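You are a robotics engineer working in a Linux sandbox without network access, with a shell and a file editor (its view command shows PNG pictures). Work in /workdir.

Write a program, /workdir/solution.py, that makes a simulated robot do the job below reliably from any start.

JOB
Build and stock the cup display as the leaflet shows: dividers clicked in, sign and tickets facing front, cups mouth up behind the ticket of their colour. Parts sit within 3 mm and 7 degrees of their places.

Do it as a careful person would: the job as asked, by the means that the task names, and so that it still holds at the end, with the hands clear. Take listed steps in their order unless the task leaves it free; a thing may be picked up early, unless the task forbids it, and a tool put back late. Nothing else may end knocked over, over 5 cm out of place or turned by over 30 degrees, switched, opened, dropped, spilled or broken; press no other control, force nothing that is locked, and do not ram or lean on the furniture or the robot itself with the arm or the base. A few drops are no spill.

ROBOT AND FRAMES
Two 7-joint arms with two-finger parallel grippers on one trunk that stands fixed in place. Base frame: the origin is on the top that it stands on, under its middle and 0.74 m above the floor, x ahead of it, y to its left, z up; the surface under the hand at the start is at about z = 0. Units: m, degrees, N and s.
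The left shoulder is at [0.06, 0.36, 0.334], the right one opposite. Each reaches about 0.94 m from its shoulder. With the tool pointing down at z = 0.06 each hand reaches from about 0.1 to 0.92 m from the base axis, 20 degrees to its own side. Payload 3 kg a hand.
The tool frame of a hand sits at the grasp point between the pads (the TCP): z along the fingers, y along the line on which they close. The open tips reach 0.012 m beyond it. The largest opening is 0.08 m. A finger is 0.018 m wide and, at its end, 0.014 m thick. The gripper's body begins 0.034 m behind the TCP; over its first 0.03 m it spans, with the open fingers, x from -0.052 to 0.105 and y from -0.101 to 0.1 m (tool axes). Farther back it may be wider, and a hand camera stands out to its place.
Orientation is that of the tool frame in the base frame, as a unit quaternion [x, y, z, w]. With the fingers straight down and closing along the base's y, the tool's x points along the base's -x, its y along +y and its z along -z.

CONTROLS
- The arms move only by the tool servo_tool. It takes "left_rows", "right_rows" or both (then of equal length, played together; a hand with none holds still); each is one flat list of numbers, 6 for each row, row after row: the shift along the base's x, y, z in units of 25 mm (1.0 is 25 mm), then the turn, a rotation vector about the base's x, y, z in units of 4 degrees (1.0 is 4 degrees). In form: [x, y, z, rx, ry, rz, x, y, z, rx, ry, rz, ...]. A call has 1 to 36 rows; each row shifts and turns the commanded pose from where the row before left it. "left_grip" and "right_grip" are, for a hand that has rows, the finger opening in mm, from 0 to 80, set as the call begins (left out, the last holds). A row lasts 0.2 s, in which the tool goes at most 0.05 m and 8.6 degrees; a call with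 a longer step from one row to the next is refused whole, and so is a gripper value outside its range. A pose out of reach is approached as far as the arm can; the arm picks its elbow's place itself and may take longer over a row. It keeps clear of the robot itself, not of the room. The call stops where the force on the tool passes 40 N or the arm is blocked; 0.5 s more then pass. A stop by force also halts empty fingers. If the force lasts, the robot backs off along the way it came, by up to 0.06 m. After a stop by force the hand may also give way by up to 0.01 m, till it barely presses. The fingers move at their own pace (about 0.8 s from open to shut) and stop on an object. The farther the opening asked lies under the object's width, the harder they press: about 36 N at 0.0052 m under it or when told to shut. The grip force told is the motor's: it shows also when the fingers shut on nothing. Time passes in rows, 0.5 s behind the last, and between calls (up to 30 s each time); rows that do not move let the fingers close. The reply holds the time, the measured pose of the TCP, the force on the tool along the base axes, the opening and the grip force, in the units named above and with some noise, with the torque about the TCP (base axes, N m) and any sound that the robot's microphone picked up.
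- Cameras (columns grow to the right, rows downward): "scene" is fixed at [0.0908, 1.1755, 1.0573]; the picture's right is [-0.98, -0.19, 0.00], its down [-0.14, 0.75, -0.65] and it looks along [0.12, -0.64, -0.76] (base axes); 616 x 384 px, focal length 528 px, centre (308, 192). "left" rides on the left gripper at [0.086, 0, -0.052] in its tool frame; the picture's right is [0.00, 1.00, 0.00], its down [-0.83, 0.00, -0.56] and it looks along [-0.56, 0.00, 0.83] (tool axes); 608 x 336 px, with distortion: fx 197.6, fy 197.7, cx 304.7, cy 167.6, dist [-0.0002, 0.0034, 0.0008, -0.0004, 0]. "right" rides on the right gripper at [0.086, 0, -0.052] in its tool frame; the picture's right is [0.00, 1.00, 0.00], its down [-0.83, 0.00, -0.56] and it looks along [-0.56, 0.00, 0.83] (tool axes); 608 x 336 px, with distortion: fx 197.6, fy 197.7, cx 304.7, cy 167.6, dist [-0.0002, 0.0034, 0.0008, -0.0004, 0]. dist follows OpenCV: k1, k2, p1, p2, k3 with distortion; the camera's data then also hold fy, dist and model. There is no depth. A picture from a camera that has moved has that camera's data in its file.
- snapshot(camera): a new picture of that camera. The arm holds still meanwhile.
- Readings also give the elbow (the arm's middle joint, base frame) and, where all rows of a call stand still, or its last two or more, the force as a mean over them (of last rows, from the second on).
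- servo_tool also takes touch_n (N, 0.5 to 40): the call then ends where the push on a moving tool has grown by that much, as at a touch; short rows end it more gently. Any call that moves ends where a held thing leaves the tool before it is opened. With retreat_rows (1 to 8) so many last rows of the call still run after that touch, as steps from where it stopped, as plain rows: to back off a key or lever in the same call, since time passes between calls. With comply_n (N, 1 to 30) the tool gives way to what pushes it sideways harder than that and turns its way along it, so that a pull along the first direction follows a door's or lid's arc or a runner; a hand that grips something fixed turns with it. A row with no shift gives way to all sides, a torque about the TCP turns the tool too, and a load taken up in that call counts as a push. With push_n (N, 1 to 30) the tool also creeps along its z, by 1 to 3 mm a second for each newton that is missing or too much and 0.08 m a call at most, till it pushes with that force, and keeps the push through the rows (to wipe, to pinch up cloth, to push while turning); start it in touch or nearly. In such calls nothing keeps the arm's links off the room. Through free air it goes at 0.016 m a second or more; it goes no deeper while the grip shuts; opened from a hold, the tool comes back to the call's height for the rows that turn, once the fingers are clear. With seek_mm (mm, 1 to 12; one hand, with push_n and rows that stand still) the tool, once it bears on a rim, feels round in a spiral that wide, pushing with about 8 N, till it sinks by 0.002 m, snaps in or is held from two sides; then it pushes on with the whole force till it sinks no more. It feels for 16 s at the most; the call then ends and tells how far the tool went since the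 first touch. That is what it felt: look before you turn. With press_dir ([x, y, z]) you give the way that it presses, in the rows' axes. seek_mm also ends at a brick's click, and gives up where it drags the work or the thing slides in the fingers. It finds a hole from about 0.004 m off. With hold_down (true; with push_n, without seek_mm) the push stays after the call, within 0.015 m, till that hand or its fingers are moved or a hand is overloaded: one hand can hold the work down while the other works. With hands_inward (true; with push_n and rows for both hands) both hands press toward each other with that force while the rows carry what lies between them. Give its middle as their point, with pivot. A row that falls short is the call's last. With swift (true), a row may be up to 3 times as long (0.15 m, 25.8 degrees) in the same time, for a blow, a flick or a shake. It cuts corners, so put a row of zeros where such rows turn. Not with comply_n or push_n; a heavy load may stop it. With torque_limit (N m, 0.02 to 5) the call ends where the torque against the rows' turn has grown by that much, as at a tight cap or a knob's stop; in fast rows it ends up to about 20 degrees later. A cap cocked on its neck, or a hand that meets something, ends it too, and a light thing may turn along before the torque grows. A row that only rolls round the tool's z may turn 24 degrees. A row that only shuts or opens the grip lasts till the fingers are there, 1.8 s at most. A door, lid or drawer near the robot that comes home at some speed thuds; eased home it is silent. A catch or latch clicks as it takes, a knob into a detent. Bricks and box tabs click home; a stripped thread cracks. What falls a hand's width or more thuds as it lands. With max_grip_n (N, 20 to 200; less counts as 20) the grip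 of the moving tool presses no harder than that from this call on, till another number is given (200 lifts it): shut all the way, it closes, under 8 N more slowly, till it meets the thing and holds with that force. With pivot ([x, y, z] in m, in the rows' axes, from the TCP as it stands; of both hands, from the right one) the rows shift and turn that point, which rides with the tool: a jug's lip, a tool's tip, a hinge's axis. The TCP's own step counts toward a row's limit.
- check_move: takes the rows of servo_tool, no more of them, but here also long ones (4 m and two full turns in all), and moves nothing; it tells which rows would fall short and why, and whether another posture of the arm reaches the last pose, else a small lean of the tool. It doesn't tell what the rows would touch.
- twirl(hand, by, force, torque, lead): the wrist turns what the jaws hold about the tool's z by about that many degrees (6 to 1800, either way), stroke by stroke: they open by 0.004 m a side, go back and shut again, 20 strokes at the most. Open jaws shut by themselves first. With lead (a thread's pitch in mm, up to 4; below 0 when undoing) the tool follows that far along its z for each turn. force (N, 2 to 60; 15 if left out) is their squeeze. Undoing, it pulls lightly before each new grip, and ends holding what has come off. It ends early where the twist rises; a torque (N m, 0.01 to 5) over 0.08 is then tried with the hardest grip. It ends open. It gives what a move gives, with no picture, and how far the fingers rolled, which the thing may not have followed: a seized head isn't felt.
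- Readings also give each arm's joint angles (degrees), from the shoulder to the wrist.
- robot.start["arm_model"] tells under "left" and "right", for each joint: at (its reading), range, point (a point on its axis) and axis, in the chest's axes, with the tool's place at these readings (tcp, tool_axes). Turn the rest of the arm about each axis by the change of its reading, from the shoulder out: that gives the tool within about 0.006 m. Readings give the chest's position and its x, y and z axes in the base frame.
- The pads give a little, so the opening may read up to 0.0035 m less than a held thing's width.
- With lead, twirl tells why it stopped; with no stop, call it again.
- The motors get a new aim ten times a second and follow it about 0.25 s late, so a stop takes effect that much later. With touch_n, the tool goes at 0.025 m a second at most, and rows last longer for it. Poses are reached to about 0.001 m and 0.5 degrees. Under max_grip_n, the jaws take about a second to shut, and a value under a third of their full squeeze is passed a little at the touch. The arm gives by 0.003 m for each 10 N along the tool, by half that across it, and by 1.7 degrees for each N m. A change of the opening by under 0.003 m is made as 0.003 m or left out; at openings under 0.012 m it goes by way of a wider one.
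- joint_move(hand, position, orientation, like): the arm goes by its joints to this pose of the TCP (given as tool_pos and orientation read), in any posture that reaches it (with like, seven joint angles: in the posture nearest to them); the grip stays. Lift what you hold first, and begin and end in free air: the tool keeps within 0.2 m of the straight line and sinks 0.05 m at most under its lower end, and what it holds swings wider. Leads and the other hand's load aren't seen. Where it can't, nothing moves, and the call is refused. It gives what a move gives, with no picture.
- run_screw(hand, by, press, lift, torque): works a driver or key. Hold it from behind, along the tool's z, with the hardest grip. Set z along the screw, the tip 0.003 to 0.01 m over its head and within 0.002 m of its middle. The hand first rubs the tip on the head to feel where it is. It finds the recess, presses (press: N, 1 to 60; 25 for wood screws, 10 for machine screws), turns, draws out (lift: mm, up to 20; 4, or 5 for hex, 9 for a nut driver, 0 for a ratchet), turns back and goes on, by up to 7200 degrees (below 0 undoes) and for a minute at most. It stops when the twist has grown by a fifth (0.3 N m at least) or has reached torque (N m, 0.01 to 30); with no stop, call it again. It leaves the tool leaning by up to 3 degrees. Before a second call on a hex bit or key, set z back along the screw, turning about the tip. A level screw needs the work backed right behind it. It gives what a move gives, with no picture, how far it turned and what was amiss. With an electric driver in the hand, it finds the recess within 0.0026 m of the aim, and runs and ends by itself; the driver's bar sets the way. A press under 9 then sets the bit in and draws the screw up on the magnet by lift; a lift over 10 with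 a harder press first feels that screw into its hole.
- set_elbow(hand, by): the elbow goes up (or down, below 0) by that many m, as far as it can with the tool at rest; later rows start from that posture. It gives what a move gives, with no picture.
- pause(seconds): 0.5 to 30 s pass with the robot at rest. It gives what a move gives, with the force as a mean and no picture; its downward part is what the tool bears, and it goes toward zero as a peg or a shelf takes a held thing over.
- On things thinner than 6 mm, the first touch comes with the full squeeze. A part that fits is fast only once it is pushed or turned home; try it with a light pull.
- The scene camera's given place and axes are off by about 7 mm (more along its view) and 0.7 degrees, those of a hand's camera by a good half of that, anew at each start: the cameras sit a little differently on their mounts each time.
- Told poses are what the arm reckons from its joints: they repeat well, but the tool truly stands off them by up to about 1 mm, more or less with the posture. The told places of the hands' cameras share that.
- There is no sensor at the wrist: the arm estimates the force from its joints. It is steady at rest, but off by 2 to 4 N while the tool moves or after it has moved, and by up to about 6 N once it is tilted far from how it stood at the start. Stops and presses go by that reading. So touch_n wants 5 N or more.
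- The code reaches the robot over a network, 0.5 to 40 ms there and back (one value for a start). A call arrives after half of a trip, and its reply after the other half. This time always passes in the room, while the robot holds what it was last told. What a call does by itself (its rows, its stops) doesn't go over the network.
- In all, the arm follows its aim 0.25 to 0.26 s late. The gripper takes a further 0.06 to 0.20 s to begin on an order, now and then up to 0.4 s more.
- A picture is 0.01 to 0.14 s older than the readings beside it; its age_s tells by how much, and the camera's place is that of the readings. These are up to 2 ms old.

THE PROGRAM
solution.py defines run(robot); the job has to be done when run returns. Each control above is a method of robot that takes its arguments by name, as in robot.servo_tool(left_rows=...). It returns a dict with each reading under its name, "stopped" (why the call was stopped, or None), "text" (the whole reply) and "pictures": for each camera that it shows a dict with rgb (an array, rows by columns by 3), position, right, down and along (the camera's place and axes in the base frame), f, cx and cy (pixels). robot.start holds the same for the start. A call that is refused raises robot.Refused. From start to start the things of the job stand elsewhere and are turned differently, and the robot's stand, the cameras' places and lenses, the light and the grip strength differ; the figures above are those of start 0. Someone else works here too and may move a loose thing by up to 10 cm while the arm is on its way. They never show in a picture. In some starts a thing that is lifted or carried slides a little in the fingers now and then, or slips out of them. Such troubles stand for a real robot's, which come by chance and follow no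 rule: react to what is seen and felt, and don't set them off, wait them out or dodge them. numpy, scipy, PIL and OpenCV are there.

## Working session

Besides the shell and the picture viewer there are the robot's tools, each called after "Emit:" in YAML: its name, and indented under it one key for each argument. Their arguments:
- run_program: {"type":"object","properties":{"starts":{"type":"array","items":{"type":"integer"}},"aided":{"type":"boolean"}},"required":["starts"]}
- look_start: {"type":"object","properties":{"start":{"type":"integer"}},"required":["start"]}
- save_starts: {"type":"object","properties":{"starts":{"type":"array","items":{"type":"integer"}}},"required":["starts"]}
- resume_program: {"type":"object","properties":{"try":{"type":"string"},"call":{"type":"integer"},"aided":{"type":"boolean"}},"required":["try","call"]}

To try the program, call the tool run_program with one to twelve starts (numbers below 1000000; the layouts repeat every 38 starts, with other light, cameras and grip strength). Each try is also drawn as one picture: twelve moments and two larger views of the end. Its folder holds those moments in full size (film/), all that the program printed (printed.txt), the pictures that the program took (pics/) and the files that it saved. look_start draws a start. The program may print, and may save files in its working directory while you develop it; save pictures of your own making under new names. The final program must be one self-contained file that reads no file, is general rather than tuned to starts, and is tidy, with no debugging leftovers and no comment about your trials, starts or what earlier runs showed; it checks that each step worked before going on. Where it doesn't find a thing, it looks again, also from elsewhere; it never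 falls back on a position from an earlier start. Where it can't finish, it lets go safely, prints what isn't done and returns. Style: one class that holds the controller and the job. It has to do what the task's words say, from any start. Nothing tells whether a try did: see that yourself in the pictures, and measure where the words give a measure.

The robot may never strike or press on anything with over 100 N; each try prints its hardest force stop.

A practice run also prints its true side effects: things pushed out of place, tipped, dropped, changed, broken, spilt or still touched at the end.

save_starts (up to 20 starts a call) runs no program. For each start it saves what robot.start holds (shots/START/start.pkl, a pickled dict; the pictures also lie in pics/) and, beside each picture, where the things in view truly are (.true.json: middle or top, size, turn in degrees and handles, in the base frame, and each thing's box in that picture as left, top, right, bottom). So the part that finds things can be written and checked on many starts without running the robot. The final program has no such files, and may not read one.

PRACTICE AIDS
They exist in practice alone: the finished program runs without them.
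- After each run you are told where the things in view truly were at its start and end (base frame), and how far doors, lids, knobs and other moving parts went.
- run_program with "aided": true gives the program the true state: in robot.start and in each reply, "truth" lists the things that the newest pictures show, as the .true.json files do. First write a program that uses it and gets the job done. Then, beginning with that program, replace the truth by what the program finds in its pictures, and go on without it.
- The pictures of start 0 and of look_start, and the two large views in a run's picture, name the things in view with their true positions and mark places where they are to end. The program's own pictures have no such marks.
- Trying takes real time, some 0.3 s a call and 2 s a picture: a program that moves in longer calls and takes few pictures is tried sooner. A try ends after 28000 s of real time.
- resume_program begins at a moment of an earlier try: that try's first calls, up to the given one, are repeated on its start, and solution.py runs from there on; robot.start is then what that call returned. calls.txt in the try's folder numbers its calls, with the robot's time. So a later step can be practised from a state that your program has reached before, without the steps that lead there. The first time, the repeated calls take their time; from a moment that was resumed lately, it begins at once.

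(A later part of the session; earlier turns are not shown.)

```bash
cd /workdir && cat src/d_sight.py
```

```text
# ---------------------------------------------------------------- pictures

def view_of(hand, picture, tool, mount, opening, riding):
    """A hand camera's picture in logarithms, with a mask of what the spheres riding on the tool leave free."""
    image = np.log(cv2.GaussianBlur(np.asarray(picture["rgb"], np.float32), (0, 0), 0.7) + 10)
    view = SimpleNamespace(hand=hand, tool=tool, pose=tool @ mount, image=image, opening=opening,
                           dist=picture.get("dist", np.zeros(5)),
                           focal=np.array([picture["f"], picture.get("fy", picture["f"])]),
                           centre=np.array([picture["cx"], picture["cy"]]))
    view.free = np.pad(np.ones(np.array(image.shape[:2]) - 6, np.uint8), 3)
    centres = apply(inverse(mount), riding[:, :3])
    for (column, row), depth, radius in zip(pixels_of(view, centres), centres[:, 2], riding[:, 3]):
        if depth > 0.03 and column > -500:
            cv2.circle(view.free, (round(column), round(row)), round(view.focal[0] * (radius + 4 * MM) / depth), 0, -1)
    return view


def pixels_of(view, points):
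    """Where points in the camera's own frame show in its picture; far outside it if they do not."""
    x, y, z = np.moveaxis(points, -1, 0)
    x, y = x / np.maximum(z, 1e-3), y / np.maximum(z, 1e-3)
    k1, k2, p1, p2, k3 = view.dist
    square = x * x + y * y
    radial = 1 + square * (k1 + square * (k2 + square * k3))
    bent = np.stack([x * radial + 2 * p1 * x * y + p2 * (square + 2 * x * x),
                     y * radial + 2 * p2 * x * y + p1 * (square + 2 * y * y)], -1)
    return np.where(((z > 0.01) & (square < 4))[..., None], view.centre + view.focal * bent, -1000)


def project(view, points):
    return pixels_of(view, apply(inverse(view.pose), points))


def sampled(image, pixels):
    grid = np.asarray(pixels, np.float32)
    values = cv2.remap(image, grid.reshape(len(grid), -1, 2), None, cv2.INTER_LINEAR)
    return values.reshape(grid.shape[:-1] + image.shape[2:])


# ---------------------------------------------------------------- how things look

# Mixtures of the logarithms of red, green and blue, in units of a contrast that is just plain to see.
LIGHT = np.array([0.5, 0.4, 0.1]) / 0.04
WARM = np.array([1.0, 0.0, -1.0]) / 0.06
PAPER = np.array([0.3, 1.0, -0.3]) / 0.05
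TINTS = {"red": np.array([10.0, -10.0, 0.0]), "yellow": np.array([3.0, 7.0, -10.0]), "green": np.array([-20.0, 20.0, 0.0])}
# The logarithms of red and of blue over green.
HUES = {"red": (1.1, -0.05), "yellow": (0.3, -1.15), "green": (-0.7, -0.4), None: (0.0, 0.0), "wood": (0.4, -0.5)}
X, Y, UP = np.eye(3)
# The parts of a row that describes one sample of an edge.
POINT, TANGENT, TOWARD, FACING, ALSO_FACING, TINT = (slice(first, first + 3) for first in range(0, 18, 3))


def edge(start, end, toward, tint, facing=UP, also_facing=None):
    """Samples of a line (mm) across which `tint` rises in the direction `toward`, to a camera on the side `facing`."""
    start, end = np.array(start, float), np.array(end, float)
    count = max(int(min(norm(end - start) / 2, 1.6 * norm(end - start) ** 0.5)), 1)
    points = start + (np.arange(count)[:, None] + 0.5) / count * (end - start)
    rest = np.r_[unit(end - start), toward, facing, facing if also_facing is None else also_facing, tint]
    return np.c_[points * MM, np.tile(rest, (count, 1))]


def outline(corners, tint):
    """Samples round a flat face within which `tint` is higher."""
    normal = unit(cross(corners[1] - corners[0], corners[2] - corners[1]))
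    return np.vstack([edge(start, end, cross(normal, unit(end - start)), tint, normal)
                      for start, end in zip(corners, np.roll(corners, -1, 0))])


def rectangle(x, y, z, half_x, half_y):
    return np.array([(x + a * half_x, y + b * half_y, z) for a, b in ((-1, -1), (1, -1), (1, 1), (-1, 1))], float)


def circle(radius, z):
    angles = np.linspace(0, 2 * np.pi, 48, endpoint=False)
    return np.c_[radius * np.cos(angles), radius * np.sin(angles), np.full(len(angles), z)]


def silhouette(profile, half, tint, above=-np.inf):
    """Samples of the edges of a plate with a convex (x, z) profile, each to be seen where just one of its faces is."""
    starts = np.insert(np.array(profile, float), 1, 0, 1)
    ends, lines = np.roll(starts, -1, 0), []
    normals = unit(cross(Y, ends - starts))
    for (start, end, normal, before), side in itertools.product(zip(starts, ends, normals, np.roll(normals, 1, 0)), (1, -1)):
        lines.append(edge(start - half * Y, start + half * Y, -normal - before, tint, side * normal, -side * before))
        lines += [edge(start + half * face, end + half * face, -normal - face, tint, side * normal, -side * face)
                  for face in (Y, -Y)]
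    lines = np.vstack(lines)
    return lines[lines[:, 2] > above * MM]


def ridge(start, end, z):
    """Samples along both sides of the bright top face of a thin upright plate."""
    return np.vstack([edge((start, 2.2 * side, z), (end, 2.2 * side, z), -side * Y, LIGHT) for side in (1, -1)])


def pad_edges(opening):
    """The edges of the dark finger pads, in the tool frame."""
    inner = opening / 2 / MM
    return np.vstack([line for side in (1, -1) for line in (
        edge((9, side * (inner + 9.05), -4), (9, side * (inner + 9.05), 8), side * Y, LIGHT / 4, X),
        edge((9, side * (inner + 1), 9.6), (9, side * (inner + 8), 9.6), UP, LIGHT / 4, X))])


def moved(edges, pose):
    turned = edges[:, 3:15].reshape(-1, 3) @ pose[:3, :3].T
    return np.c_[apply(pose, edges[:, POINT]), turned.reshape(-1, 12), edges[:, TINT]]


DIVIDER_PROFILE = [(-70, -23), (70, -23), (70, 7), (68.8, 13.1), (65.3, 18.3), (60.1, 21.8), (54, 23),
                   (-62, 23), (-67.5, 20.5), (-70, 15)]


def guise_of(item):
    """The name under which `looks` knows a thing as it is now."""
    if item.kind == "divider" and not upright(item):
        return "lying divider"
    return f"{item.colour} ticket" if item.kind == "ticket" else item.kind


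def block(half, bottom, top):
    return [(-half, bottom), (half, bottom), (half, top), (-half, top)]


@functools.cache
def looks(guise):
    """How a thing rests on the table, the level edges by which it is sought and those by which it is measured."""
    def known(rest, sought, edges=None, yaws=(0, 180), variants=(np.eye(4), turn("z", 180)), merit=0.6):
        return SimpleNamespace(rest=rest, sought=moved(sought, rest), edges=sought if edges is None else edges,
                               yaws=np.arange(*yaws, 0.2 / np.abs(sought[:, :2]).max()), variants=variants, merit=merit)

    if guise == "tray":
        slots = [rectangle(SLOT_ROW[card] / MM, lane / MM, 18.3, 2.3, 25.8)
                 for card in ("stop", "ticket") for lane in LANES.values()]
        slots.append(rectangle(SLOT_ROW["sign"] / MM, 0, 18.3, 2, 110.2))
        return known(np.eye(4), np.vstack([outline(slot, -LIGHT / 2) for slot in slots]), yaws=(-60, 60), variants=[np.eye(4)])
    if guise == "leaflet":
        corners = np.array([(-212, -30, 10), (-212, 0, 6), (212, 0, 6), (212, -30, 10)])
        foot = np.vstack([edge(start, end, cross(unit(end - start), UP), PAPER) for start, end in zip(corners, corners[1:])])
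        return known(np.eye(4), foot, yaws=(60, 120), variants=[np.eye(4)], merit=0.5)
    if guise == "cup":
        rim = np.vstack([outline(circle(29.6, 29.5), LIGHT), outline(circle(25.7, 29.5), -LIGHT)])
        return known(shift(z=0.03), rim, yaws=(0, 1), variants=[np.eye(4)], merit=0.5)
    if guise == "lying divider":
        face = np.array([(x, 6 if z < 0 else 2, z) for x, z in DIVIDER_PROFILE[::-1]])
        grooves = [edge((-68, 6 * side, -16), (68, 6 * side, -16), -UP, LIGHT, side * Y) for side in (1, -1)]
        foot = silhouette(block(70, -23, -16), 6, LIGHT)
        edges = np.vstack([*grooves, silhouette(DIVIDER_PROFILE, 2, LIGHT, -15), foot[foot[:, 2] < -16.5 * MM]])
        return known(shift(z=4 * MM) @ turn("x", 96), np.vstack([outline(face, LIGHT), grooves[0]]), edges, (0, 360))
    if guise == "divider":
        blade, top = silhouette(DIVIDER_PROFILE, 2, 3 * WARM, -15), ridge(-62, 56, 23)
        foot = silhouette(block(70, -23, -16), 6, 3 * WARM)
        return known(shift(z=0.023), top, np.vstack([top, blade[np.abs(blade[:, 3]) < 1], foot[foot[:, 4] != 0]]),
                     variants=[turn("z", flip) @ shift(x=along * MM) for flip in (0, 180) for along in (-7, 0, 7)])
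    if guise == "sign":
        band = outline(np.array([(110, 2, 2), (-110, 2, 2), (-110, 2, 75), (110, 2, 75)]), TINTS["red"])
        top = outline(rectangle(0, 0, 75, 110, 2.2), LIGHT)
        return known(shift(z=0.08), top, np.vstack([top, band]))
    if guise == "rack":
        return known(np.eye(4), outline(rectangle(0, 0, 12, 104, 42), WARM / 2), silhouette(block(104, 0, 18), 42, WARM), merit=0.5)
    colour, _, kind = guise.rpartition(" ")
    length, thickness, height = SIZE[kind] / MM / 2
    return known(shift(z=height * MM), silhouette(block(length, -height, height), thickness, TINTS.get(colour, -2 * WARM), 14 - height))


# ---------------------------------------------------------------- finding and fitting

def slopes(views, grid, height, tint):
    """The views' mean direction in which a tint rises on a level plane, as complex numbers no longer than one."""
    total, weights = 0, 1e-3
    for view in views:
        points = apply(inverse(view.pose), np.dstack([*grid, np.full_like(grid[0], height)])).astype(np.float32)
        pixels = pixels_of(view, points)
        level = sampled(view.image @ np.float32(tint), pixels)
        slope = (cv2.Sobel(level, -1, 0, 1) + 1j * cv2.Sobel(level, -1, 1, 0)) / 8
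        weight = sampled(view.free, pixels) * (view.pose[2, 3] - height) ** 2 / dot(points, points) ** 2 / 10
        total, weights = total + weight * slope / np.hypot(np.abs(slope), 1), weights + weight
    return total / np.maximum(weights, 0.5)


def candidates(views, edges, low, high, yaws, count):
    """The likeliest planar poses of some level edges between two corners, each with its score."""
    cell = 2 * MM
    rim = int(np.abs(edges[:, :2]).max() * 1.2 / cell) + 2
    shape = [fft.next_fast_len(int((b - a) / cell) + 2 * rim + 1) for a, b in zip(low, high)]
    grid = np.array(low, np.float32)[:, None, None] + (np.indices(shape, np.float32) - rim) * cell
    edges = edges[np.abs(edges[:, 5]) < 0.2]
    layers, layer_of = np.unique(np.c_[np.round(edges[:, 2] / cell) * cell, np.abs(edges[:, TINT])], axis=0, return_inverse=True)
    layers = [edges[layer_of.ravel() == index] for index in range(len(layers))]
    spectra = [fft.fft2(slopes(views, grid, layer[:, 2].mean(), layer[0, TINT]).astype(np.complex64)) for layer in layers]
    best, best_yaw = np.zeros(shape), np.zeros(shape)
    for yaw in yaws:
        product = 0
        for layer, spectrum in zip(layers, spectra):
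            turned, stamp = moved(layer, turn("z", yaw)), np.zeros(shape, np.complex64)
            rising = unit(turned[:, 6:8]) @ (1, 1j) * np.sign(layer[:, TINT] @ layer[0, TINT])
            np.add.at(stamp, tuple(np.round(turned[:, :2] / cell).astype(int).T), rising)
            product = product + spectrum * fft.fft2(stamp).conj()
        score = fft.ifft2(product).real / len(edges)
        best_yaw[score > best], best = yaw, np.maximum(best, score)
    inside = (grid[0] >= low[0]) & (grid[0] <= high[0]) & (grid[1] >= low[1]) & (grid[1] <= high[1])
    peaks = np.argwhere(inside & (best > 0) & (best == ndimage.maximum_filter(best * inside, 9)))
    peaks = sorted(map(tuple, peaks), key=lambda peak: -best[peak])[:count]
    return [(best[peak], planar(grid[0][peak], grid[1][peak], best_yaw[peak])) for peak in peaks]


def match(view, edges, pose, reach, masked=True):
    """The edge samples in sight and, for each, the pixel within `reach` metres at which the picture shows it."""
    placed = moved(edges, pose)
    sight = view.pose[:3, 3] - placed[:, POINT]
    pixels = project(view, placed[:, POINT])
    ahead = project(view, placed[:, POINT] + 1e-4 * placed[:, TANGENT]) - pixels
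    inward = project(view, placed[:, POINT] + 1e-4 * placed[:, TOWARD]) - pixels
    seen = np.minimum(dot(placed[:, FACING], sight), dot(placed[:, ALSO_FACING], sight)) > 0
    seen &= (sampled(view.free | (not masked), pixels) > 0) & (norm(ahead) > 3e-5 * view.focal[0] / norm(sight))
    if not seen.any():
        return None
    pixels, ahead, edges, sight = pixels[seen], unit(ahead[seen]), edges[seen], sight[seen]
    normals = ahead[:, ::-1] * (1, -1)
    normals *= np.sign(dot(normals, inward[seen]))[:, None]
    spread = np.clip(reach * view.focal[0] / norm(sight), 1.2, 12)[:, None]
    steps = np.arange(-np.ceil(spread.max()) - 1.5, np.ceil(spread.max()) + 1.6, 0.5)
    lines = pixels[:, None] + steps[:, None] * normals[:, None]
    profile = dot(sum(sampled(view.image, lines + aside * ahead[:, None]) for aside in (-1.2, 0, 1.2)) / 3, edges[:, None, TINT])
    slope, steps = (profile[:, 3:] - profile[:, :-3]) / 1.5, (steps[3:] + steps[:-3]) / 2
    before, peak, after, steps = slope[:, :-2], slope[:, 1:-1], slope[:, 2:], steps[1:-1]
    merit = np.where((peak >= before) & (peak > after) & (np.abs(steps) <= spread + 0.3),
                     np.sqrt(np.maximum(peak, 0)) * np.exp(-(steps / spread) ** 2 / 2), 0)
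    best = np.arange(len(merit)), merit.argmax(1)
    offset = steps[best[1]] + 0.25 * (before - after)[best] / np.minimum((before + after - 2 * peak)[best], -1e-6)
    strength = np.where(merit[best] > 0, np.maximum(peak[best], 0), 0)
    offset = np.where(strength > 0, offset, 0)
    return SimpleNamespace(view=view, points=edges[:, POINT], pixels=pixels + offset[:, None] * normals, normals=normals,
                           weight=strength ** 2 / (strength ** 2 + 0.5), offset=offset, seen=seen)


def misfit(found, pose):
    """How far (pixels) the matched samples lie off, and how that changes as the thing or the camera is nudged."""
    view = found.view
    relative = inverse(view.pose) @ pose
    points = apply(relative, found.points)
    pull = np.c_[found.normals, -dot(found.normals, points[:, :2]) / points[:, 2]] * view.focal[0] / points[:, 2:]
    own = pull @ relative[:3, :3]
    return (dot(found.pixels - pixels_of(view, points), found.normals),
            np.c_[own, cross(found.points, own)], -np.c_[pull, cross(points, pull)])


def robust_step(rows, errors, weights, stiffness, start, noise):
    """The change that best removes the errors, heedless of outliers, against springs that are stretched by `start`."""
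    change = np.zeros(rows.shape[1])
    for scale in (4, 2, 1, 1, 1):
        trust = weights / (1 + ((errors - rows @ change) / (scale * noise)) ** 2) ** 2
        change = np.linalg.solve(rows.T * trust @ rows + np.diag(stiffness), rows.T * trust @ errors - stiffness * start)
    return change


def sliding(pose):
    """The nudges with which a thing slides and turns on a level top."""
    x, y, z = pose[:3, :3]
    return np.array([np.r_[x, 0, 0, 0], np.r_[y, 0, 0, 0], np.r_[0, 0, 0, z * 10]]).T


def freedom_of(guise, pose):
    """The nudges that a thing at rest allows: a cup need not turn, and the sign may lean in its holder."""
    if guise == "cup":
        return sliding(pose)[:, :2]
    return np.c_[sliding(pose), (0, 0, 0, 8, 0, 0)] if guise == "sign" else sliding(pose)


def fitted(views, edges, pose, freedom=None, reaches=(3, 2, 1.5), leeway=5 * MM):
    """The pose near the given one at which the edges fit the views best."""
    freedom = sliding(pose) if freedom is None else freedom
    total = np.zeros(freedom.shape[1])
    for reach in reaches:
        matches = [found for view in views if (found := match(view, edges, pose, reach * MM))]
        if matches:
            errors, rows, _ = (np.concatenate(part) for part in zip(*(misfit(found, pose) for found in matches)))
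            weights = np.concatenate([found.weight for found in matches])
            change = robust_step(rows @ freedom, errors, weights, np.full(len(total), leeway ** -2), total, 0.8)
            pose, total = nudged(pose, freedom @ change), total + change
    return pose


def support(views, edges, pose):
    """The share of the edges in sight that the views bear out, and how much evidence that is."""
    matches = [found for view in views if (found := match(view, edges, pose, 1.5 * MM))]
    nearness = [norm(found.view.pose[:3, 3] - pose[:3, 3]) ** -4 for found in matches]
    shown = sum(near * (found.weight * (np.abs(found.offset) < 1.3)).sum() for near, found in zip(nearness, matches))
    return shown / max(sum(near * len(found.weight) for near, found in zip(nearness, matches)), 1e-9), shown


def align_by_pads(views):
    """Corrects one camera's views roughly, by the finger pads, which stay put in the mean of its pictures."""
    mean, edges = copy.copy(views[0]), pad_edges(views[0].opening)
    mean.image, mean.free, mean.pose = sum(view.image for view in views) / len(views), mean.free | 1, CAMERA
    fits = [fitted([mean], edges, frame(offset), np.eye(6)[:, :3], (4, 3, 1.5))
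            for offset in itertools.product((0, -6 * MM, 6 * MM), repeat=3)]
    tool = max(fits, key=lambda fit: support([mean], edges, fit)[1])
    for view in views:
        view.pose = view.tool @ inverse(tool) @ CAMERA


def calibrated(views, tray):
    """How each camera sits on its hand, from the pads and the tray together, and the tray's pose."""
    mounts = {hand: next((inverse(view.tool) @ view.pose for view in views if view.hand == hand), CAMERA)
              for hand in HANDS}
    stiffness, total = np.r_[np.full(3, 0.05), np.tile(np.repeat((6 * MM, 0.006), 3), 2)] ** -2, np.zeros(15)
    for reach in (5, 4, 3, 2, 2, 1.5):
        blocks = [np.zeros((0, 17))]
        for view in views:
            targets = [(match(view, pad_edges(view.opening), view.tool, 1.5 * MM, masked=False), view.tool,
                        4 / sum(other.hand == view.hand for other in views), 0)]
            if norm(view.pose[:2, 3] - tray[:2, 3]) < 0.3:
                targets.append((match(view, looks("tray").edges, tray, reach * MM), tray, 0.1, 1))
            for found, pose, weight, free in targets:
                if found:
                    errors, own, camera = misfit(found, pose)
                    blocks.append(np.c_[errors, weight * found.weight, free * own @ sliding(pose),
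                                        camera * (view.hand == "left"), camera * (view.hand == "right")])
        table = np.vstack(blocks)
        change = robust_step(table[:, 2:], table[:, 0], table[:, 1], stiffness, total, 0.5 * reach)
        total, tray = total + change, nudged(tray, sliding(tray) @ change[:3])
        mounts = {hand: nudged(mounts[hand], part) for hand, part in zip(HANDS, change[3:].reshape(2, 6))}
        for view in views:
            view.pose = view.tool @ mounts[view.hand]
    return mounts, tray


def measured(views, guise, pose, reaches=(3, 2, 1.5)):
    """The pose near the given one that fits a thing best, with its support."""
    pose = fitted(views, looks(guise).edges, pose, freedom_of(guise, pose), reaches)
    share, evidence = support(views, looks(guise).edges, pose)
    return SimpleNamespace(pose=pose, share=share, evidence=evidence)


def sightings(views, guise, low, high, count):
    """The fits, best first, of the things of one guise that the views show between two corners of the table."""
    model, found = looks(guise), []
    for score, pose in candidates(views, model.sought, low, high, model.yaws, count):
        if score > model.merit - 0.25:
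            fit = max((measured(views, guise, pose @ model.rest @ variant, (4, 3, 2, 1.5)) for variant in model.variants),
                      key=lambda fit: fit.evidence)
            fit.merit = (score + fit.share) / 2
            found.append(fit)
    return sorted((fit for fit in found if fit.merit > model.merit), key=lambda fit: -fit.merit)


def hues_at(views, points, normals):
    """The logarithms of red and of blue over green, against the table's grey, wherever the views show the points."""
    found = [np.zeros((0, 2))]
    for view in views:
        pixels = project(view, points)
        seen = (dot(unit(view.pose[:3, 3] - points), normals) > 0.25) & (sampled(view.free, pixels) > 0)
        colours = sampled(view.image, pixels)[seen] - np.median(view.image[::8, ::8], (0, 1))
        found.append(colours[:, ::2] - colours[:, 1:2])
    return np.vstack(found)


def colour_of(views, pose):
    """The colour that a cup's wall mostly shows, if any."""
    points = np.vstack([circle(27, 20), circle(25.5, 10)]) * MM
    hues = hues_at(views, apply(pose, points), (unit(points * (1, 1, 0)) - 0.14 * UP) @ pose[:3, :3].T)
    nearest = norm(hues[:, None] - np.array(list(HUES.values()))).argmin(1)
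    votes = np.bincount(nearest, minlength=len(HUES))[:len(LANES)]
    return list(HUES)[votes.argmax()] if votes.max() > 0.25 * len(hues) else None


def columns_over(views, low, high):
    """The x, y and height of what looks brown or red from wherever it is seen, between two corners of the table."""
    axes = [np.arange(a, b, 0.02) for a, b in zip(low, high)] + [np.arange(0.01, 0.2, 0.015)]
    points = np.stack(np.meshgrid(*axes, indexing="ij"), -1).reshape(-1, len(axes[2]), 3)
    hits, misses = 0, 0
    for view in views:
        warmth = view.image[..., 0] - view.image[..., 1]
        warm = cv2.dilate(np.uint8(warmth - np.median(warmth) > 0.2), np.ones((13, 13), np.uint8))
        pixels = project(view, points)
        seen = sampled(view.free, pixels) * (norm(points - view.pose[:3, 3]) < 0.5)
        hits, misses = hits + seen * sampled(warm, pixels), misses + seen * sampled(1 - warm, pixels)
    filled = (hits > 1) & (misses == 0)
    return np.c_[points[:, 0, :2], (filled * points[..., 2]).max(1)][filled[:, 0]]


def looking_at(x, y, azimuth=0, lean=12, distance=0.38):
    """The tool pose from which the hand's camera looks down at a spot on the table."""
    return planar(x, y, azimuth) @ turn("y", -lean) @ shift(z=distance) @ turn("y", 34) @ DOWN @ frame(-CAMERA[:3, 3])
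```

```bash
cd /workdir && for s in 1 8; do echo "=== $s"; grep -v "^    feel\|^    along\|^    press" runs/034_start$s/log.txt | cut -c1-210 | head -120; done
```

```text
=== 1
SURVEY tray [302.3 330.1] 0.04 missing [] maxerr 1.9 unmatched 1 fixtures 166 lying 1 76s 147r
[76s 159r] divider  [213.8 660.6] l w4 lean24 at[25,0,14] op20 to [302.4 225.1] side1 c2.5
  seen divider ? share 0.72
  placed divider ? fit [0. 0. 0.] share 0.72 True 
[150s 248r] divider  [289.  541.3] l w4 lean24 at[25,0,14] op20 to [302.4 295.1] side1 c2.3
  seen divider [-0.9,-0.4,0.0] y-0 t0 share 0.70
  placed divider [-0.4,-0.1,0.0] y-0 t0 fit [0. 0. 0.] share 0.70 True 
[206s 323r] divider  [222.9 487. ] l w4 lean36 at[25,0,14] op20 to [302.3 365.1] side1 c2.3
  seen divider [2.3,-0.2,0.0] y-0 t0 share 0.65
  placed divider [-0.3,-0.1,0.0] y-0 t0 fit [0. 0. 0.] share 0.65 True 
  RECOVER 264s RuntimeError: no way to bring a divider to its place  [('l', array([300.8, 371.6, 116.4]), np.float64(0.0))]
    truth cup green [412. 129.  30.] (-39.0, 0) off 64.8 now 64.8
    missing []
  RECOVER 283s RuntimeError: no way to bring a divider to its place  [('l', array([388.1, 365.1, 271.9]), np.float64(79.8))]
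    truth cup green [412. 129.  30.] (-39.0, 0) off 64.8 now 64.8
    missing []
  RECOVER 298s RuntimeError: no way to bring a divider to its place  [('l', array([387.9, 365.3, 271.4]), np.float64(79.8))]
    truth cup green [412. 129.  30.] (-39.0, 0) off 64.8 now 64.8
    missing []
GIVE UP divider no way to bring a divider to its place
[313s 483r] stop  [196.6  50. ] r w5 lean0 at[0,0,18] op21 to [226.4 260.1] side-1 c1.0
  seen stop [0.2,0.2,0.0] y-0 t0 share 0.77
  placed stop [-0.1,0.4,0.0] y-0 t0 fit [0. 0. 0.] share 0.77 True 
[367s 551r] stop  [160.  107.5] r w52 lean25 at[0,0,24] op64 to [226.3 330.1] side1 c2.0
  seen stop [-0.2,1.1,0.0] y-0 t0 share 0.42
  placed stop [-0.1,0.3,0.0] y-0 t0 fit [0. 0. 0.] share 0.42 True 
[405s 600r] stop  [232.6  -7.1] r w52 lean15 at[0,0,27] op64 to [226.3 400.1] side-1 c3.1
  seen stop [0.6,1.3,0.0] y-1 t0 share 0.60
  RECOVER 423s RuntimeError: the right arm refused a move  [('r', array([195.8, 245.2, 182.5]), np.float64(51.2))]
    truth cup green [412. 129.  30.] (-39.0, 0) off 64.8 now 0.5
    missing ['stop']
  RECOVER 506s RuntimeError: no way to bring a stop to its place  [('r', array([ 470.9, -100. ,  291.2]), np.float64(80.0))]
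    truth stop None [272. 401.  31.] (180.0, 0) off 84.4 now 84.4
    missing ['stop']
  RECOVER 577s RuntimeError: no way to bring a stop to its place  [('r', array([ 470.9, -100.1,  291.6]), np.float64(80.0))]
    truth stop None [272. 401.  31.] (180.0, 0) off 84.4 now 84.4
    missing ['stop']
GIVE UP stop no way to bring a stop to its place
[646s 918r] ticket green [120.   82.1] r w52 lean10 at[0,0,17] op54 to [204.4 260.1] side-1 c2.1
  seen ticket [-0.9,1.0,0.0] y-1 t0 share 0.59
  placed ticket [-0.1,0.4,0.0] y-0 t0 fit [0. 0. 0.] share 0.50 True 
[697s 975r] ticket yellow [192.5 -32.3] r w52 lean25 at[0,0,17] op54 to [204.3 330.1] side1 c2.5
  seen ticket [-0.0,1.1,0.0] y0 t0 share 0.54
  ! r [192.8 -32.1  54.9] e [0. 0. 0.] [0. 0. 0.] F [2 0 2] w 55.4 stopped in row 4 (right hand): the force on the tool changed by as much as was asked; the commanded pose now l 
  placed ticket [-0.1,0.3,0.0] y-0 t0 fit [0. 0. 0.] share 0.53 True 
[737s 1025r] ticket red [157.1  25.4] r w52 lean25 at[0,0,17] op64 to [204.3 400.1] side-1 c2.3
  seen ticket [-1.6,1.7,0.0] y-0 t0 share 0.58
    SLID -4.6
  RECOVER 778s RuntimeError: a ticket is not where it was let go  [('r', array([204.1, 397.4, 112.8]), np.float64(55.4))]
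    truth ticket red [221. 398.  21.] (-88.0, 90) off 17.1 now 70.0
    truth stop None [272. 401.  31.] (180.0, 0) off 84.4 now 84.4
    missing ['stop', 'ticket']
  RECOVER 843s RuntimeError: no way to bring a ticket to its place  [('r', array([471.2, -99.7, 291.5]), np.float64(80.0))]
    truth ticket red [221. 398.  21.] (-88.0, 90) off 70.0 now 70.0
    truth stop None [272. 401.  31.] (180.0, 0) off 84.4 now 84.4
    missing ['stop', 'ticket']
  RECOVER 914s RuntimeError: no way to bring a ticket to its place  [('r', array([ 471.2, -100.1,  291.1]), np.float64(80.0))]
    truth ticket red [221. 398.  21.] (-88.0, 90) off 70.0 now 70.0
    truth stop None [272. 401.  31.] (180.0, 0) off 84.4 now 84.4
    missing ['stop', 'ticket']
GIVE UP ticket no way to bring a ticket to its place
[988s 1341r] cup red [350.5  60.4] r w3 lean8 at[-7,26,29] op15 to [267.3 400.1] side0 c0.9
  seen cup [-0.1,-0.2,0.0] y0 t0 share 0.92
  ! r [294.2 393.6 115.4] e [0. 0. 0.] [0. 0. 0.] F [0 0 2] w 2.6 stopped in row 5 (right hand): the force on the tool changed by as much as was asked; the commanded pose now l 
  RECOVER 1022s RuntimeError: the part met something above its place stopped in row 5 (right hand): the force on the tool changed by as much as was asked; the  [('r', array([294.2, 393.6, 115.4]), np.float64(2.
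    truth ticket red [221. 398.  21.] (-88.0, 90) off 70.0 now 70.0
    truth stop None [271. 401.  31.] (180.0, 0) off 83.8 now 83.8
    missing ['stop', 'ticket']
[1107s 1507r] cup red [350.7  59.7] r w3 lean8 at[-7,26,29] op15 to [267.3 400.1] side0 c0.8
  seen cup [-0.4,0.1,0.0] y0 t0 share 0.95
  ! r [293.5 394.1 115.1] e [0. 0. 0.] [0. 0. 0.] F [1 0 3] w 2.6 stopped in row 4 (right hand): the force on the tool changed by as much as was asked; the commanded pose now l 
  RECOVER 1142s RuntimeError: the part met something above its place stopped in row 4 (right hand): the force on the tool changed by as much as was asked; the  [('r', array([293.5, 394.1, 115.1]), np.float64(2.
    truth ticket red [221. 398.  21.] (-88.0, 90) off 70.0 now 70.0
    truth stop None [271. 401.  31.] (180.0, 0) off 83.8 now 83.8
    missing ['stop', 'ticket']
[1222s 1646r] cup red [350.4  59.9] r w3 lean17 at[-7,26,29] op15 to [267.3 400.1] side0 c1.4
  seen cup [0.1,-0.4,0.0] y0 t0 share 0.95
  ! r [293.6 394.  115.5] e [0. 0. 0.] [0. 0. 0.] F [ 1 -1  2] w 3.4 stopped in row 5 (right hand): the force on the tool changed by as much as was asked; the commanded pose now l 
  RECOVER 1258s RuntimeError: the part met something above its place stopped in row 5 (right hand): the force on the tool changed by as much as was asked; the  [('r', array([293.6, 394. , 115.5]), np.float64(3.
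    truth ticket red [221. 398.  21.] (-88.0, 90) off 70.0 now 70.0
    truth stop None [271. 400.  31.] (180.0, 0) off 83.0 now 83.0
    missing ['stop', 'ticket']
[1346s 1797r] cup red [349.1  59.6] r w3 lean17 at[-7,26,29] op15 to [267.3 400.1] side0 c1.3
  seen cup [-1.0,-0.8,0.0] y0 t0 share 0.89
  ! r [293.3 394.1 115.5] e [0. 0. 0.] [0. 0. 0.] F [1 0 2] w 3.4 stopped in row 5 (right hand): the force on the tool changed by as much as was asked; the commanded pose now l 
GIVE UP cup the part met something above its place
[1380s 1827r] sign  [430.1 626.8] l w4 lean12 at[-70,0,60] op20 to [383.3 330.2] side-1 c1.7
  seen sign [0.2,1.3,0.0] y0 t2 share 0.96
  placed sign [-0.2,2.3,0.0] y-0 t1 fit [-0.9  1.6  0. ] share 0.12 True 
end 1440.3 1929 placed 8
=== 8
SURVEY tray [301.7 430.2] 0.05 missing [] maxerr 1.2 unmatched 1 fixtures 234 lying 0 60s 126r
[60s 139r] divider  [230.  769.6] l w4 lean24 at[25,0,14] op20 to [301.8 325.2] side1 c2.7
  seen divider ? share 0.71
  placed divider ? fit [0. 0. 0.] share 0.71 True 
[135s 232r] divider  [175.4 608.8] l w4 lean36 at[25,0,14] op20 to [301.7 395.2] side1 c2.5
  seen divider [0.6,0.1,0.0] y0 t0 share 0.69
  placed divider [0.3,-0.2,0.0] y-0 t0 fit [0. 0. 0.] share 0.69 True 
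[194s 317r] divider  [207.7 660.7] l w4 lean36 at[25,0,14] op20 to [301.7 465.2] side1 c1.9
  seen divider [0.6,0.2,0.0] y1 t0 share 0.62
  placed divider [0.3,-0.2,0.0] y-0 t0 fit [0. 0. 0.] share 0.62 True 
[247s 388r] divider  [228.5 711.1] l w4 lean24 at[25,0,14] op20 to [301.6 535.2] side1 c1.7
  seen divider [0.2,0.4,0.0] y-0 t0 share 0.70
  placed divider [0.4,-0.2,0.0] y-0 t0 fit [0. 0. 0.] share 0.70 True 
[301s 470r] stop  [180.2 140.1] l w5 lean0 at[0,0,18] op21 to [225.6 500.1] side1 c3.2
  seen stop [-0.0,0.1,0.0] y-1 t0 share 0.76
  placed stop [-0.1,-0.4,0.0] y-0 t0 fit [0. 0. 0.] share 0.76 True 
[369s 558r] stop  [143.6  82.6] l w52 lean35 at[0,0,24] op64 to [225.7 430.1] side-1 c4.2
  seen stop [0.4,0.4,0.0] y-0 t0 share 0.86
  placed stop [-0.1,-0.3,0.0] y-0 t0 fit [0. 0. 0.] share 0.86 True 
[416s 621r] stop  [216.4 197. ] r w52 lean15 at[0,4,24] op64 to [225.7 360.1] side-1 c2.7
  seen stop [-0.5,-1.3,0.0] y-0 t0 share 0.64
  RECOVER 440s RuntimeError: the right arm refused a move  [('r', array([186.7, 276.3, 148.5]), np.float64(51.5))]
    missing ['stop']
  RECOVER 522s RuntimeError: no way to bring a stop to its place  [('r', array([471. , -99.5, 290.9]), np.float64(80.1))]
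    truth stop None [272. 431.  31.] (-180.0, 0) off 46.3 now 46.3
    missing ['stop']
  RECOVER 586s RuntimeError: no way to bring a stop to its place  [('r', array([471. , -99.7, 291. ]), np.float64(80.1))]
    truth stop None [272. 431.  31.] (-180.0, 0) off 46.3 now 46.3
    missing ['stop']
GIVE UP stop no way to bring a stop to its place
[651s 929r] ticket green [176.7 223. ] r w52 lean25 at[0,0,17] op54 to [203.7 360.1] side1 c2.7
  seen ticket [-1.0,-0.1,0.0] y-0 t0 share 0.61
  placed ticket [-0.1,-0.3,0.0] y-0 t0 fit [0. 0. 0.] share 0.68 True 
[699s 989r] ticket yellow [102.6 109.7] r w5 lean12 at[0,0,13] op21 to [271.7 360.1] side0 c6.2
  seen ticket [-0.6,-0.4,0.0] y-0 t0 share 0.69
  RECOVER 739s RuntimeError: a ticket is not where it was let go  [('r', array([271.4, 360.1,  96.9]), np.float64(13.5))]
    truth stop None [272. 431.  31.] (-180.0, 0) off 46.3 now 46.3
    truth ticket yellow [272. 356.   9.] (-179.0, 90) off 15.6 now 70.0
    missing ['stop', 'ticket']
  RECOVER 808s RuntimeError: no way to bring a ticket to its place  [('r', array([471. , -99.7, 291.2]), np.float64(80.1))]
    truth stop None [272. 431.  31.] (-180.0, 0) off 46.3 now 46.3
    truth ticket yellow [272. 356.   9.] (-179.0, 90) off 70.0 now 70.0
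    missing ['stop', 'ticket']
  RECOVER 872s RuntimeError: no way to bring a ticket to its place  [('r', array([471.3, -99.9, 291.3]), np.float64(80.1))]
    truth stop None [272. 431.  31.] (-180.0, 0) off 46.3 now 46.3
    truth ticket yellow [272. 356.   9.] (-179.0, 90) off 70.0 now 70.0
    missing ['stop', 'ticket']
GIVE UP ticket no way to bring a ticket to its place
[937s 1273r] cup yellow [306.6  17.1] r w3 lean17 at[-7,26,29] op15 to [266.7 430.1] side0 c1.4
  seen cup [-0.0,-0.3,0.0] y0 t0 share 0.93
  ! r [293.1 424.1 113.3] e [0. 0. 0.] [0. 0. 0.] F [3 2 0] w 3.6 stopped in row 5 (right hand): the force on the tool changed by as much as was asked; the commanded pose now l 
  RECOVER 965s RuntimeError: the part met something above its place stopped in row 5 (right hand): the force on the tool changed by as much as was asked; the  [('r', array([293.1, 424.1, 113.3]), np.float64(3.6
    truth stop None [273. 426.   9.] (-180.0, 90) off 52.3 now 52.3
    truth ticket yellow [272. 356.   9.] (-179.0, 90) off 70.0 now 70.0
    truth cup yellow [300.  11.  30.] (-54.0, 0) off 8.7 now 0.5
    missing ['stop', 'ticket']
[1050s 1434r] cup yellow [455.7 317.7] r w3 lean17 at[-7,-26,29] op15 to [266.7 430.1] side0 c1.5
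  seen cup [-0.0,-0.3,0.0] y0 t0 share 0.77
  placed cup [0.9,-0.3,5.0] y0 t0 fit [ 4.6 -0.7  0. ] share 0.46 False BAD
[1088s 1479r] cup yellow [267.4 434.7] r w3 lean17 at[-7,-26,29] op15 to [266.7 430.1] side0 c0.9
  seen cup [-3.8,0.9,5.0] y0 t0 share 0.41
  placed cup [0.9,-1.3,5.0] y0 t0 fit [ 3.9 -1.7  0. ] share 0.43 False BAD
[1118s 1519r] cup yellow [268.4 434. ] r w3 lean17 at[-7,-26,29] op15 to [266.7 430.1] side0 c0.9
  seen cup [-3.4,1.3,5.0] y0 t0 share 0.45
  placed cup [0.9,-2.3,5.0] y0 t0 fit [ 3.9 -2.4  0. ] share 0.42 False BAD
[1147s 1557r] cup yellow [269.1 434.1] r w3 lean17 at[-7,-26,29] op15 to [266.7 430.1] side0 c0.9
  seen cup [-3.4,0.4,5.0] y0 t0 share 0.44
  placed cup [1.9,-1.3,5.0] y0 t0 fit [ 5.1 -1.3  0. ] share 0.44 False BAD
[1176s 1589r] cup yellow [267.9 435.2] r w3 lean17 at[-7,-26,29] op15 to [266.7 430.1] side0 c0.9
  seen cup [-3.0,0.1,5.0] y0 t0 share 0.43
  placed cup [-0.1,-0.3,5.0] y0 t0 fit [ 4.  -1.7  0. ] share 0.42 False BAD
[1205s 1627r] cup yellow [268.4 434.1] r w3 lean17 at[-7,-26,29] op15 to [266.7 430.1] side0 c0.9
  seen cup [-3.9,1.0,5.0] y0 t0 share 0.42
  placed cup [0.9,-2.3,5.0] y0 t0 fit [ 4.1 -2.2  0. ] share 0.41 False BAD
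[1234s 1666r] cup yellow [268.9 434.2] r w3 lean17 at[-7,-26,29] op15 to [266.7 430.1] side0 c0.9
  seen cup [-3.1,0.4,5.0] y0 t0 share 0.41
  placed cup [2.9,-2.3,5.0] y0 t0 fit [ 6.2 -1.8  0. ] share 0.44 False BAD
[1262s 1708r] cup yellow [268.5 436.3] r w3 lean17 at[-19,-19,29] op15 to [266.7 430.1] side0 c1.5
  seen cup [-2.7,1.0,5.0] y0 t0 share 0.41
  placed cup [-0.8,-1.1,5.0] y0 t0 fit [ 2.2 -3.7  0. ] share 0.43 False BAD
[1293s 1750r] cup yellow [268.8 433.9] r w3 lean17 at[-19,-19,29] op15 to [266.7 430.1] side0 c0.9
  seen cup [-3.3,2.6,5.0] y0 t0 share 0.43
  placed cup [-0.4,-2.4,5.0] y0 t0 fit [ 2.7 -3.9  0. ] share 0.39 False BAD
[1322s 1781r] cup yellow [268.7 434.4] r w3 lean17 at[-19,-19,29] op15 to [266.7 430.1] side0 c0.9
  seen cup [-2.9,1.7,5.0] y0 t0 share 0.40
  placed cup [0.1,-1.6,5.0] y0 t0 fit [ 3.6 -4.   0. ] share 0.41 False BAD
[1350s 1819r] cup yellow [268.3 435.3] r w3 lean17 at[-19,-19,29] op15 to [266.7 430.1] side0 c0.9
  seen cup [-3.3,2.3,5.0] y0 t0 share 0.46
  placed cup [0.9,-2.1,5.0] y0 t0 fit [ 4.1 -4.5  0. ] share 0.42 False BAD
[1380s 1852r] cup yellow [268.5 436. ] r w3 lean17 at[-26,-7,29] op15 to [266.7 430.1] side0 c1.6
  seen cup [-2.5,3.0,5.0] y0 t0 share 0.42
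  placed cup [-0.2,-2.3,5.0] y0 t0 fit [ 1.3 -5.6  0. ] share 0.43 False BAD
[1411s 1898r] cup yellow [268.4 435.6] r w3 lean17 at[-26,-7,29] op15 to [266.7 430.1] side0 c0.9
  seen cup [-0.8,3.5,5.0] y0 t0 share 0.46
  placed cup [-1.2,-0.5,5.0] y0 t0 fit [ 0.1 -3.9  0. ] share 0.42 False BAD
[1441s 1935r] cup yellow [268.6 433.6] r w3 lean17 at[-26,-7,29] op15 to [266.7 430.1] side0 c0.9
  seen cup [-0.9,3.5,5.0] y0 t0 share 0.47
  placed cup [-0.7,-1.4,5.0] y0 t0 fit [ 1.2 -5.   0. ] share 0.42 False BAD
[1470s 1973r] cup yellow [268.1 435.1] r w3 lean17 at[-26,-7,29] op15 to [266.7 430.1] side0 c0.9
  seen cup [-1.5,3.8,5.0] y0 t0 share 0.47
  placed cup [-0.7,-1.4,5.0] y0 t0 fit [ 1.4 -4.9  0. ] share 0.42 False BAD
[1500s 2017r] cup yellow [267.9 435.1] r w3 lean17 at[-26,-7,29] op15 to [266.7 430.1] side0 c0.9
  seen cup [-1.6,4.0,5.0] y0 t0 share 0.46
  placed cup [-0.3,-0.0,5.0] y0 t0 fit [ 0.9 -4.1  0. ] share 0.44 False BAD
[1529s 2058r] cup yellow [268.  434.1] r w3 lean17 at[-26,-7,29] op15 to [266.7 430.1] side0 c0.9
  seen cup [-1.2,4.5,5.0] y0 t0 share 0.52
  placed cup [-1.2,-0.5,5.0] y0 t0 fit [ 0.5 -4.   0. ] share 0.41 False BAD
[1558s 2099r] cup yellow [268.3 433.9] r w3 lean17 at[-26,-7,29] op15 to [266.7 430.1] side0 c0.9
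  seen cup [-1.2,3.5,5.0] y0 t0 share 0.46
  placed cup [-0.7,-1.4,5.0] y0 t0 fit [ 1.1 -4.8  0. ] share 0.41 False BAD
[1587s 2138r] cup yellow [268.1 434.9] r w3 lean17 at[-26,-7,29] op15 to [266.7 430.1] side0 c0.9
  seen cup [-1.5,3.4,5.0] y0 t0 share 0.43
  placed cup [0.2,-0.9,5.0] y0 t0 fit [ 1.3 -4.9  0. ] share 0.41 False BAD
[1614s 2173r] cup yellow [268. 435.] r w3 lean17 at[-26,-7,29] op15 to [266.7 430.1] side0 c0.9
  seen cup [-0.6,3.8,5.0] y0 t0 share 0.46
  placed cup [-0.7,-1.4,5.0] y0 t0 fit [-0.1 -4.7  0. ] share 0.41 False BAD
[1644s 2221r] cup yellow [269.1 434.2] r w3 lean17 at[-26,-7,29] op15 to [266.7 430.1] side0 c0.9
  seen cup [-0.6,3.6,5.0] y0 t0 share 0.41
  placed cup [-0.7,-1.4,5.0] y0 t0 fit [ 1.  -4.9  0. ] share 0.42 False BAD
[1673s 2261r] cup yellow [268.2 434.9] r w3 lean17 at[-26,-7,29] op15 to [266.7 430.1] side0 c0.9
```

```bash
cd /workdir && for s in 1 8 14; do echo "== $s"; grep -i -n "refus" runs/034_start$s/calls.txt | cut -c1-420 | head -12; done; sed -n 1,3p runs/034_start1/calls.txt | cut -c1-300
```

```text
== 1
== 8
== 14
1 1.9 s joint_move
2 4.1 s joint_move
3 4.8 s servo_tool
```

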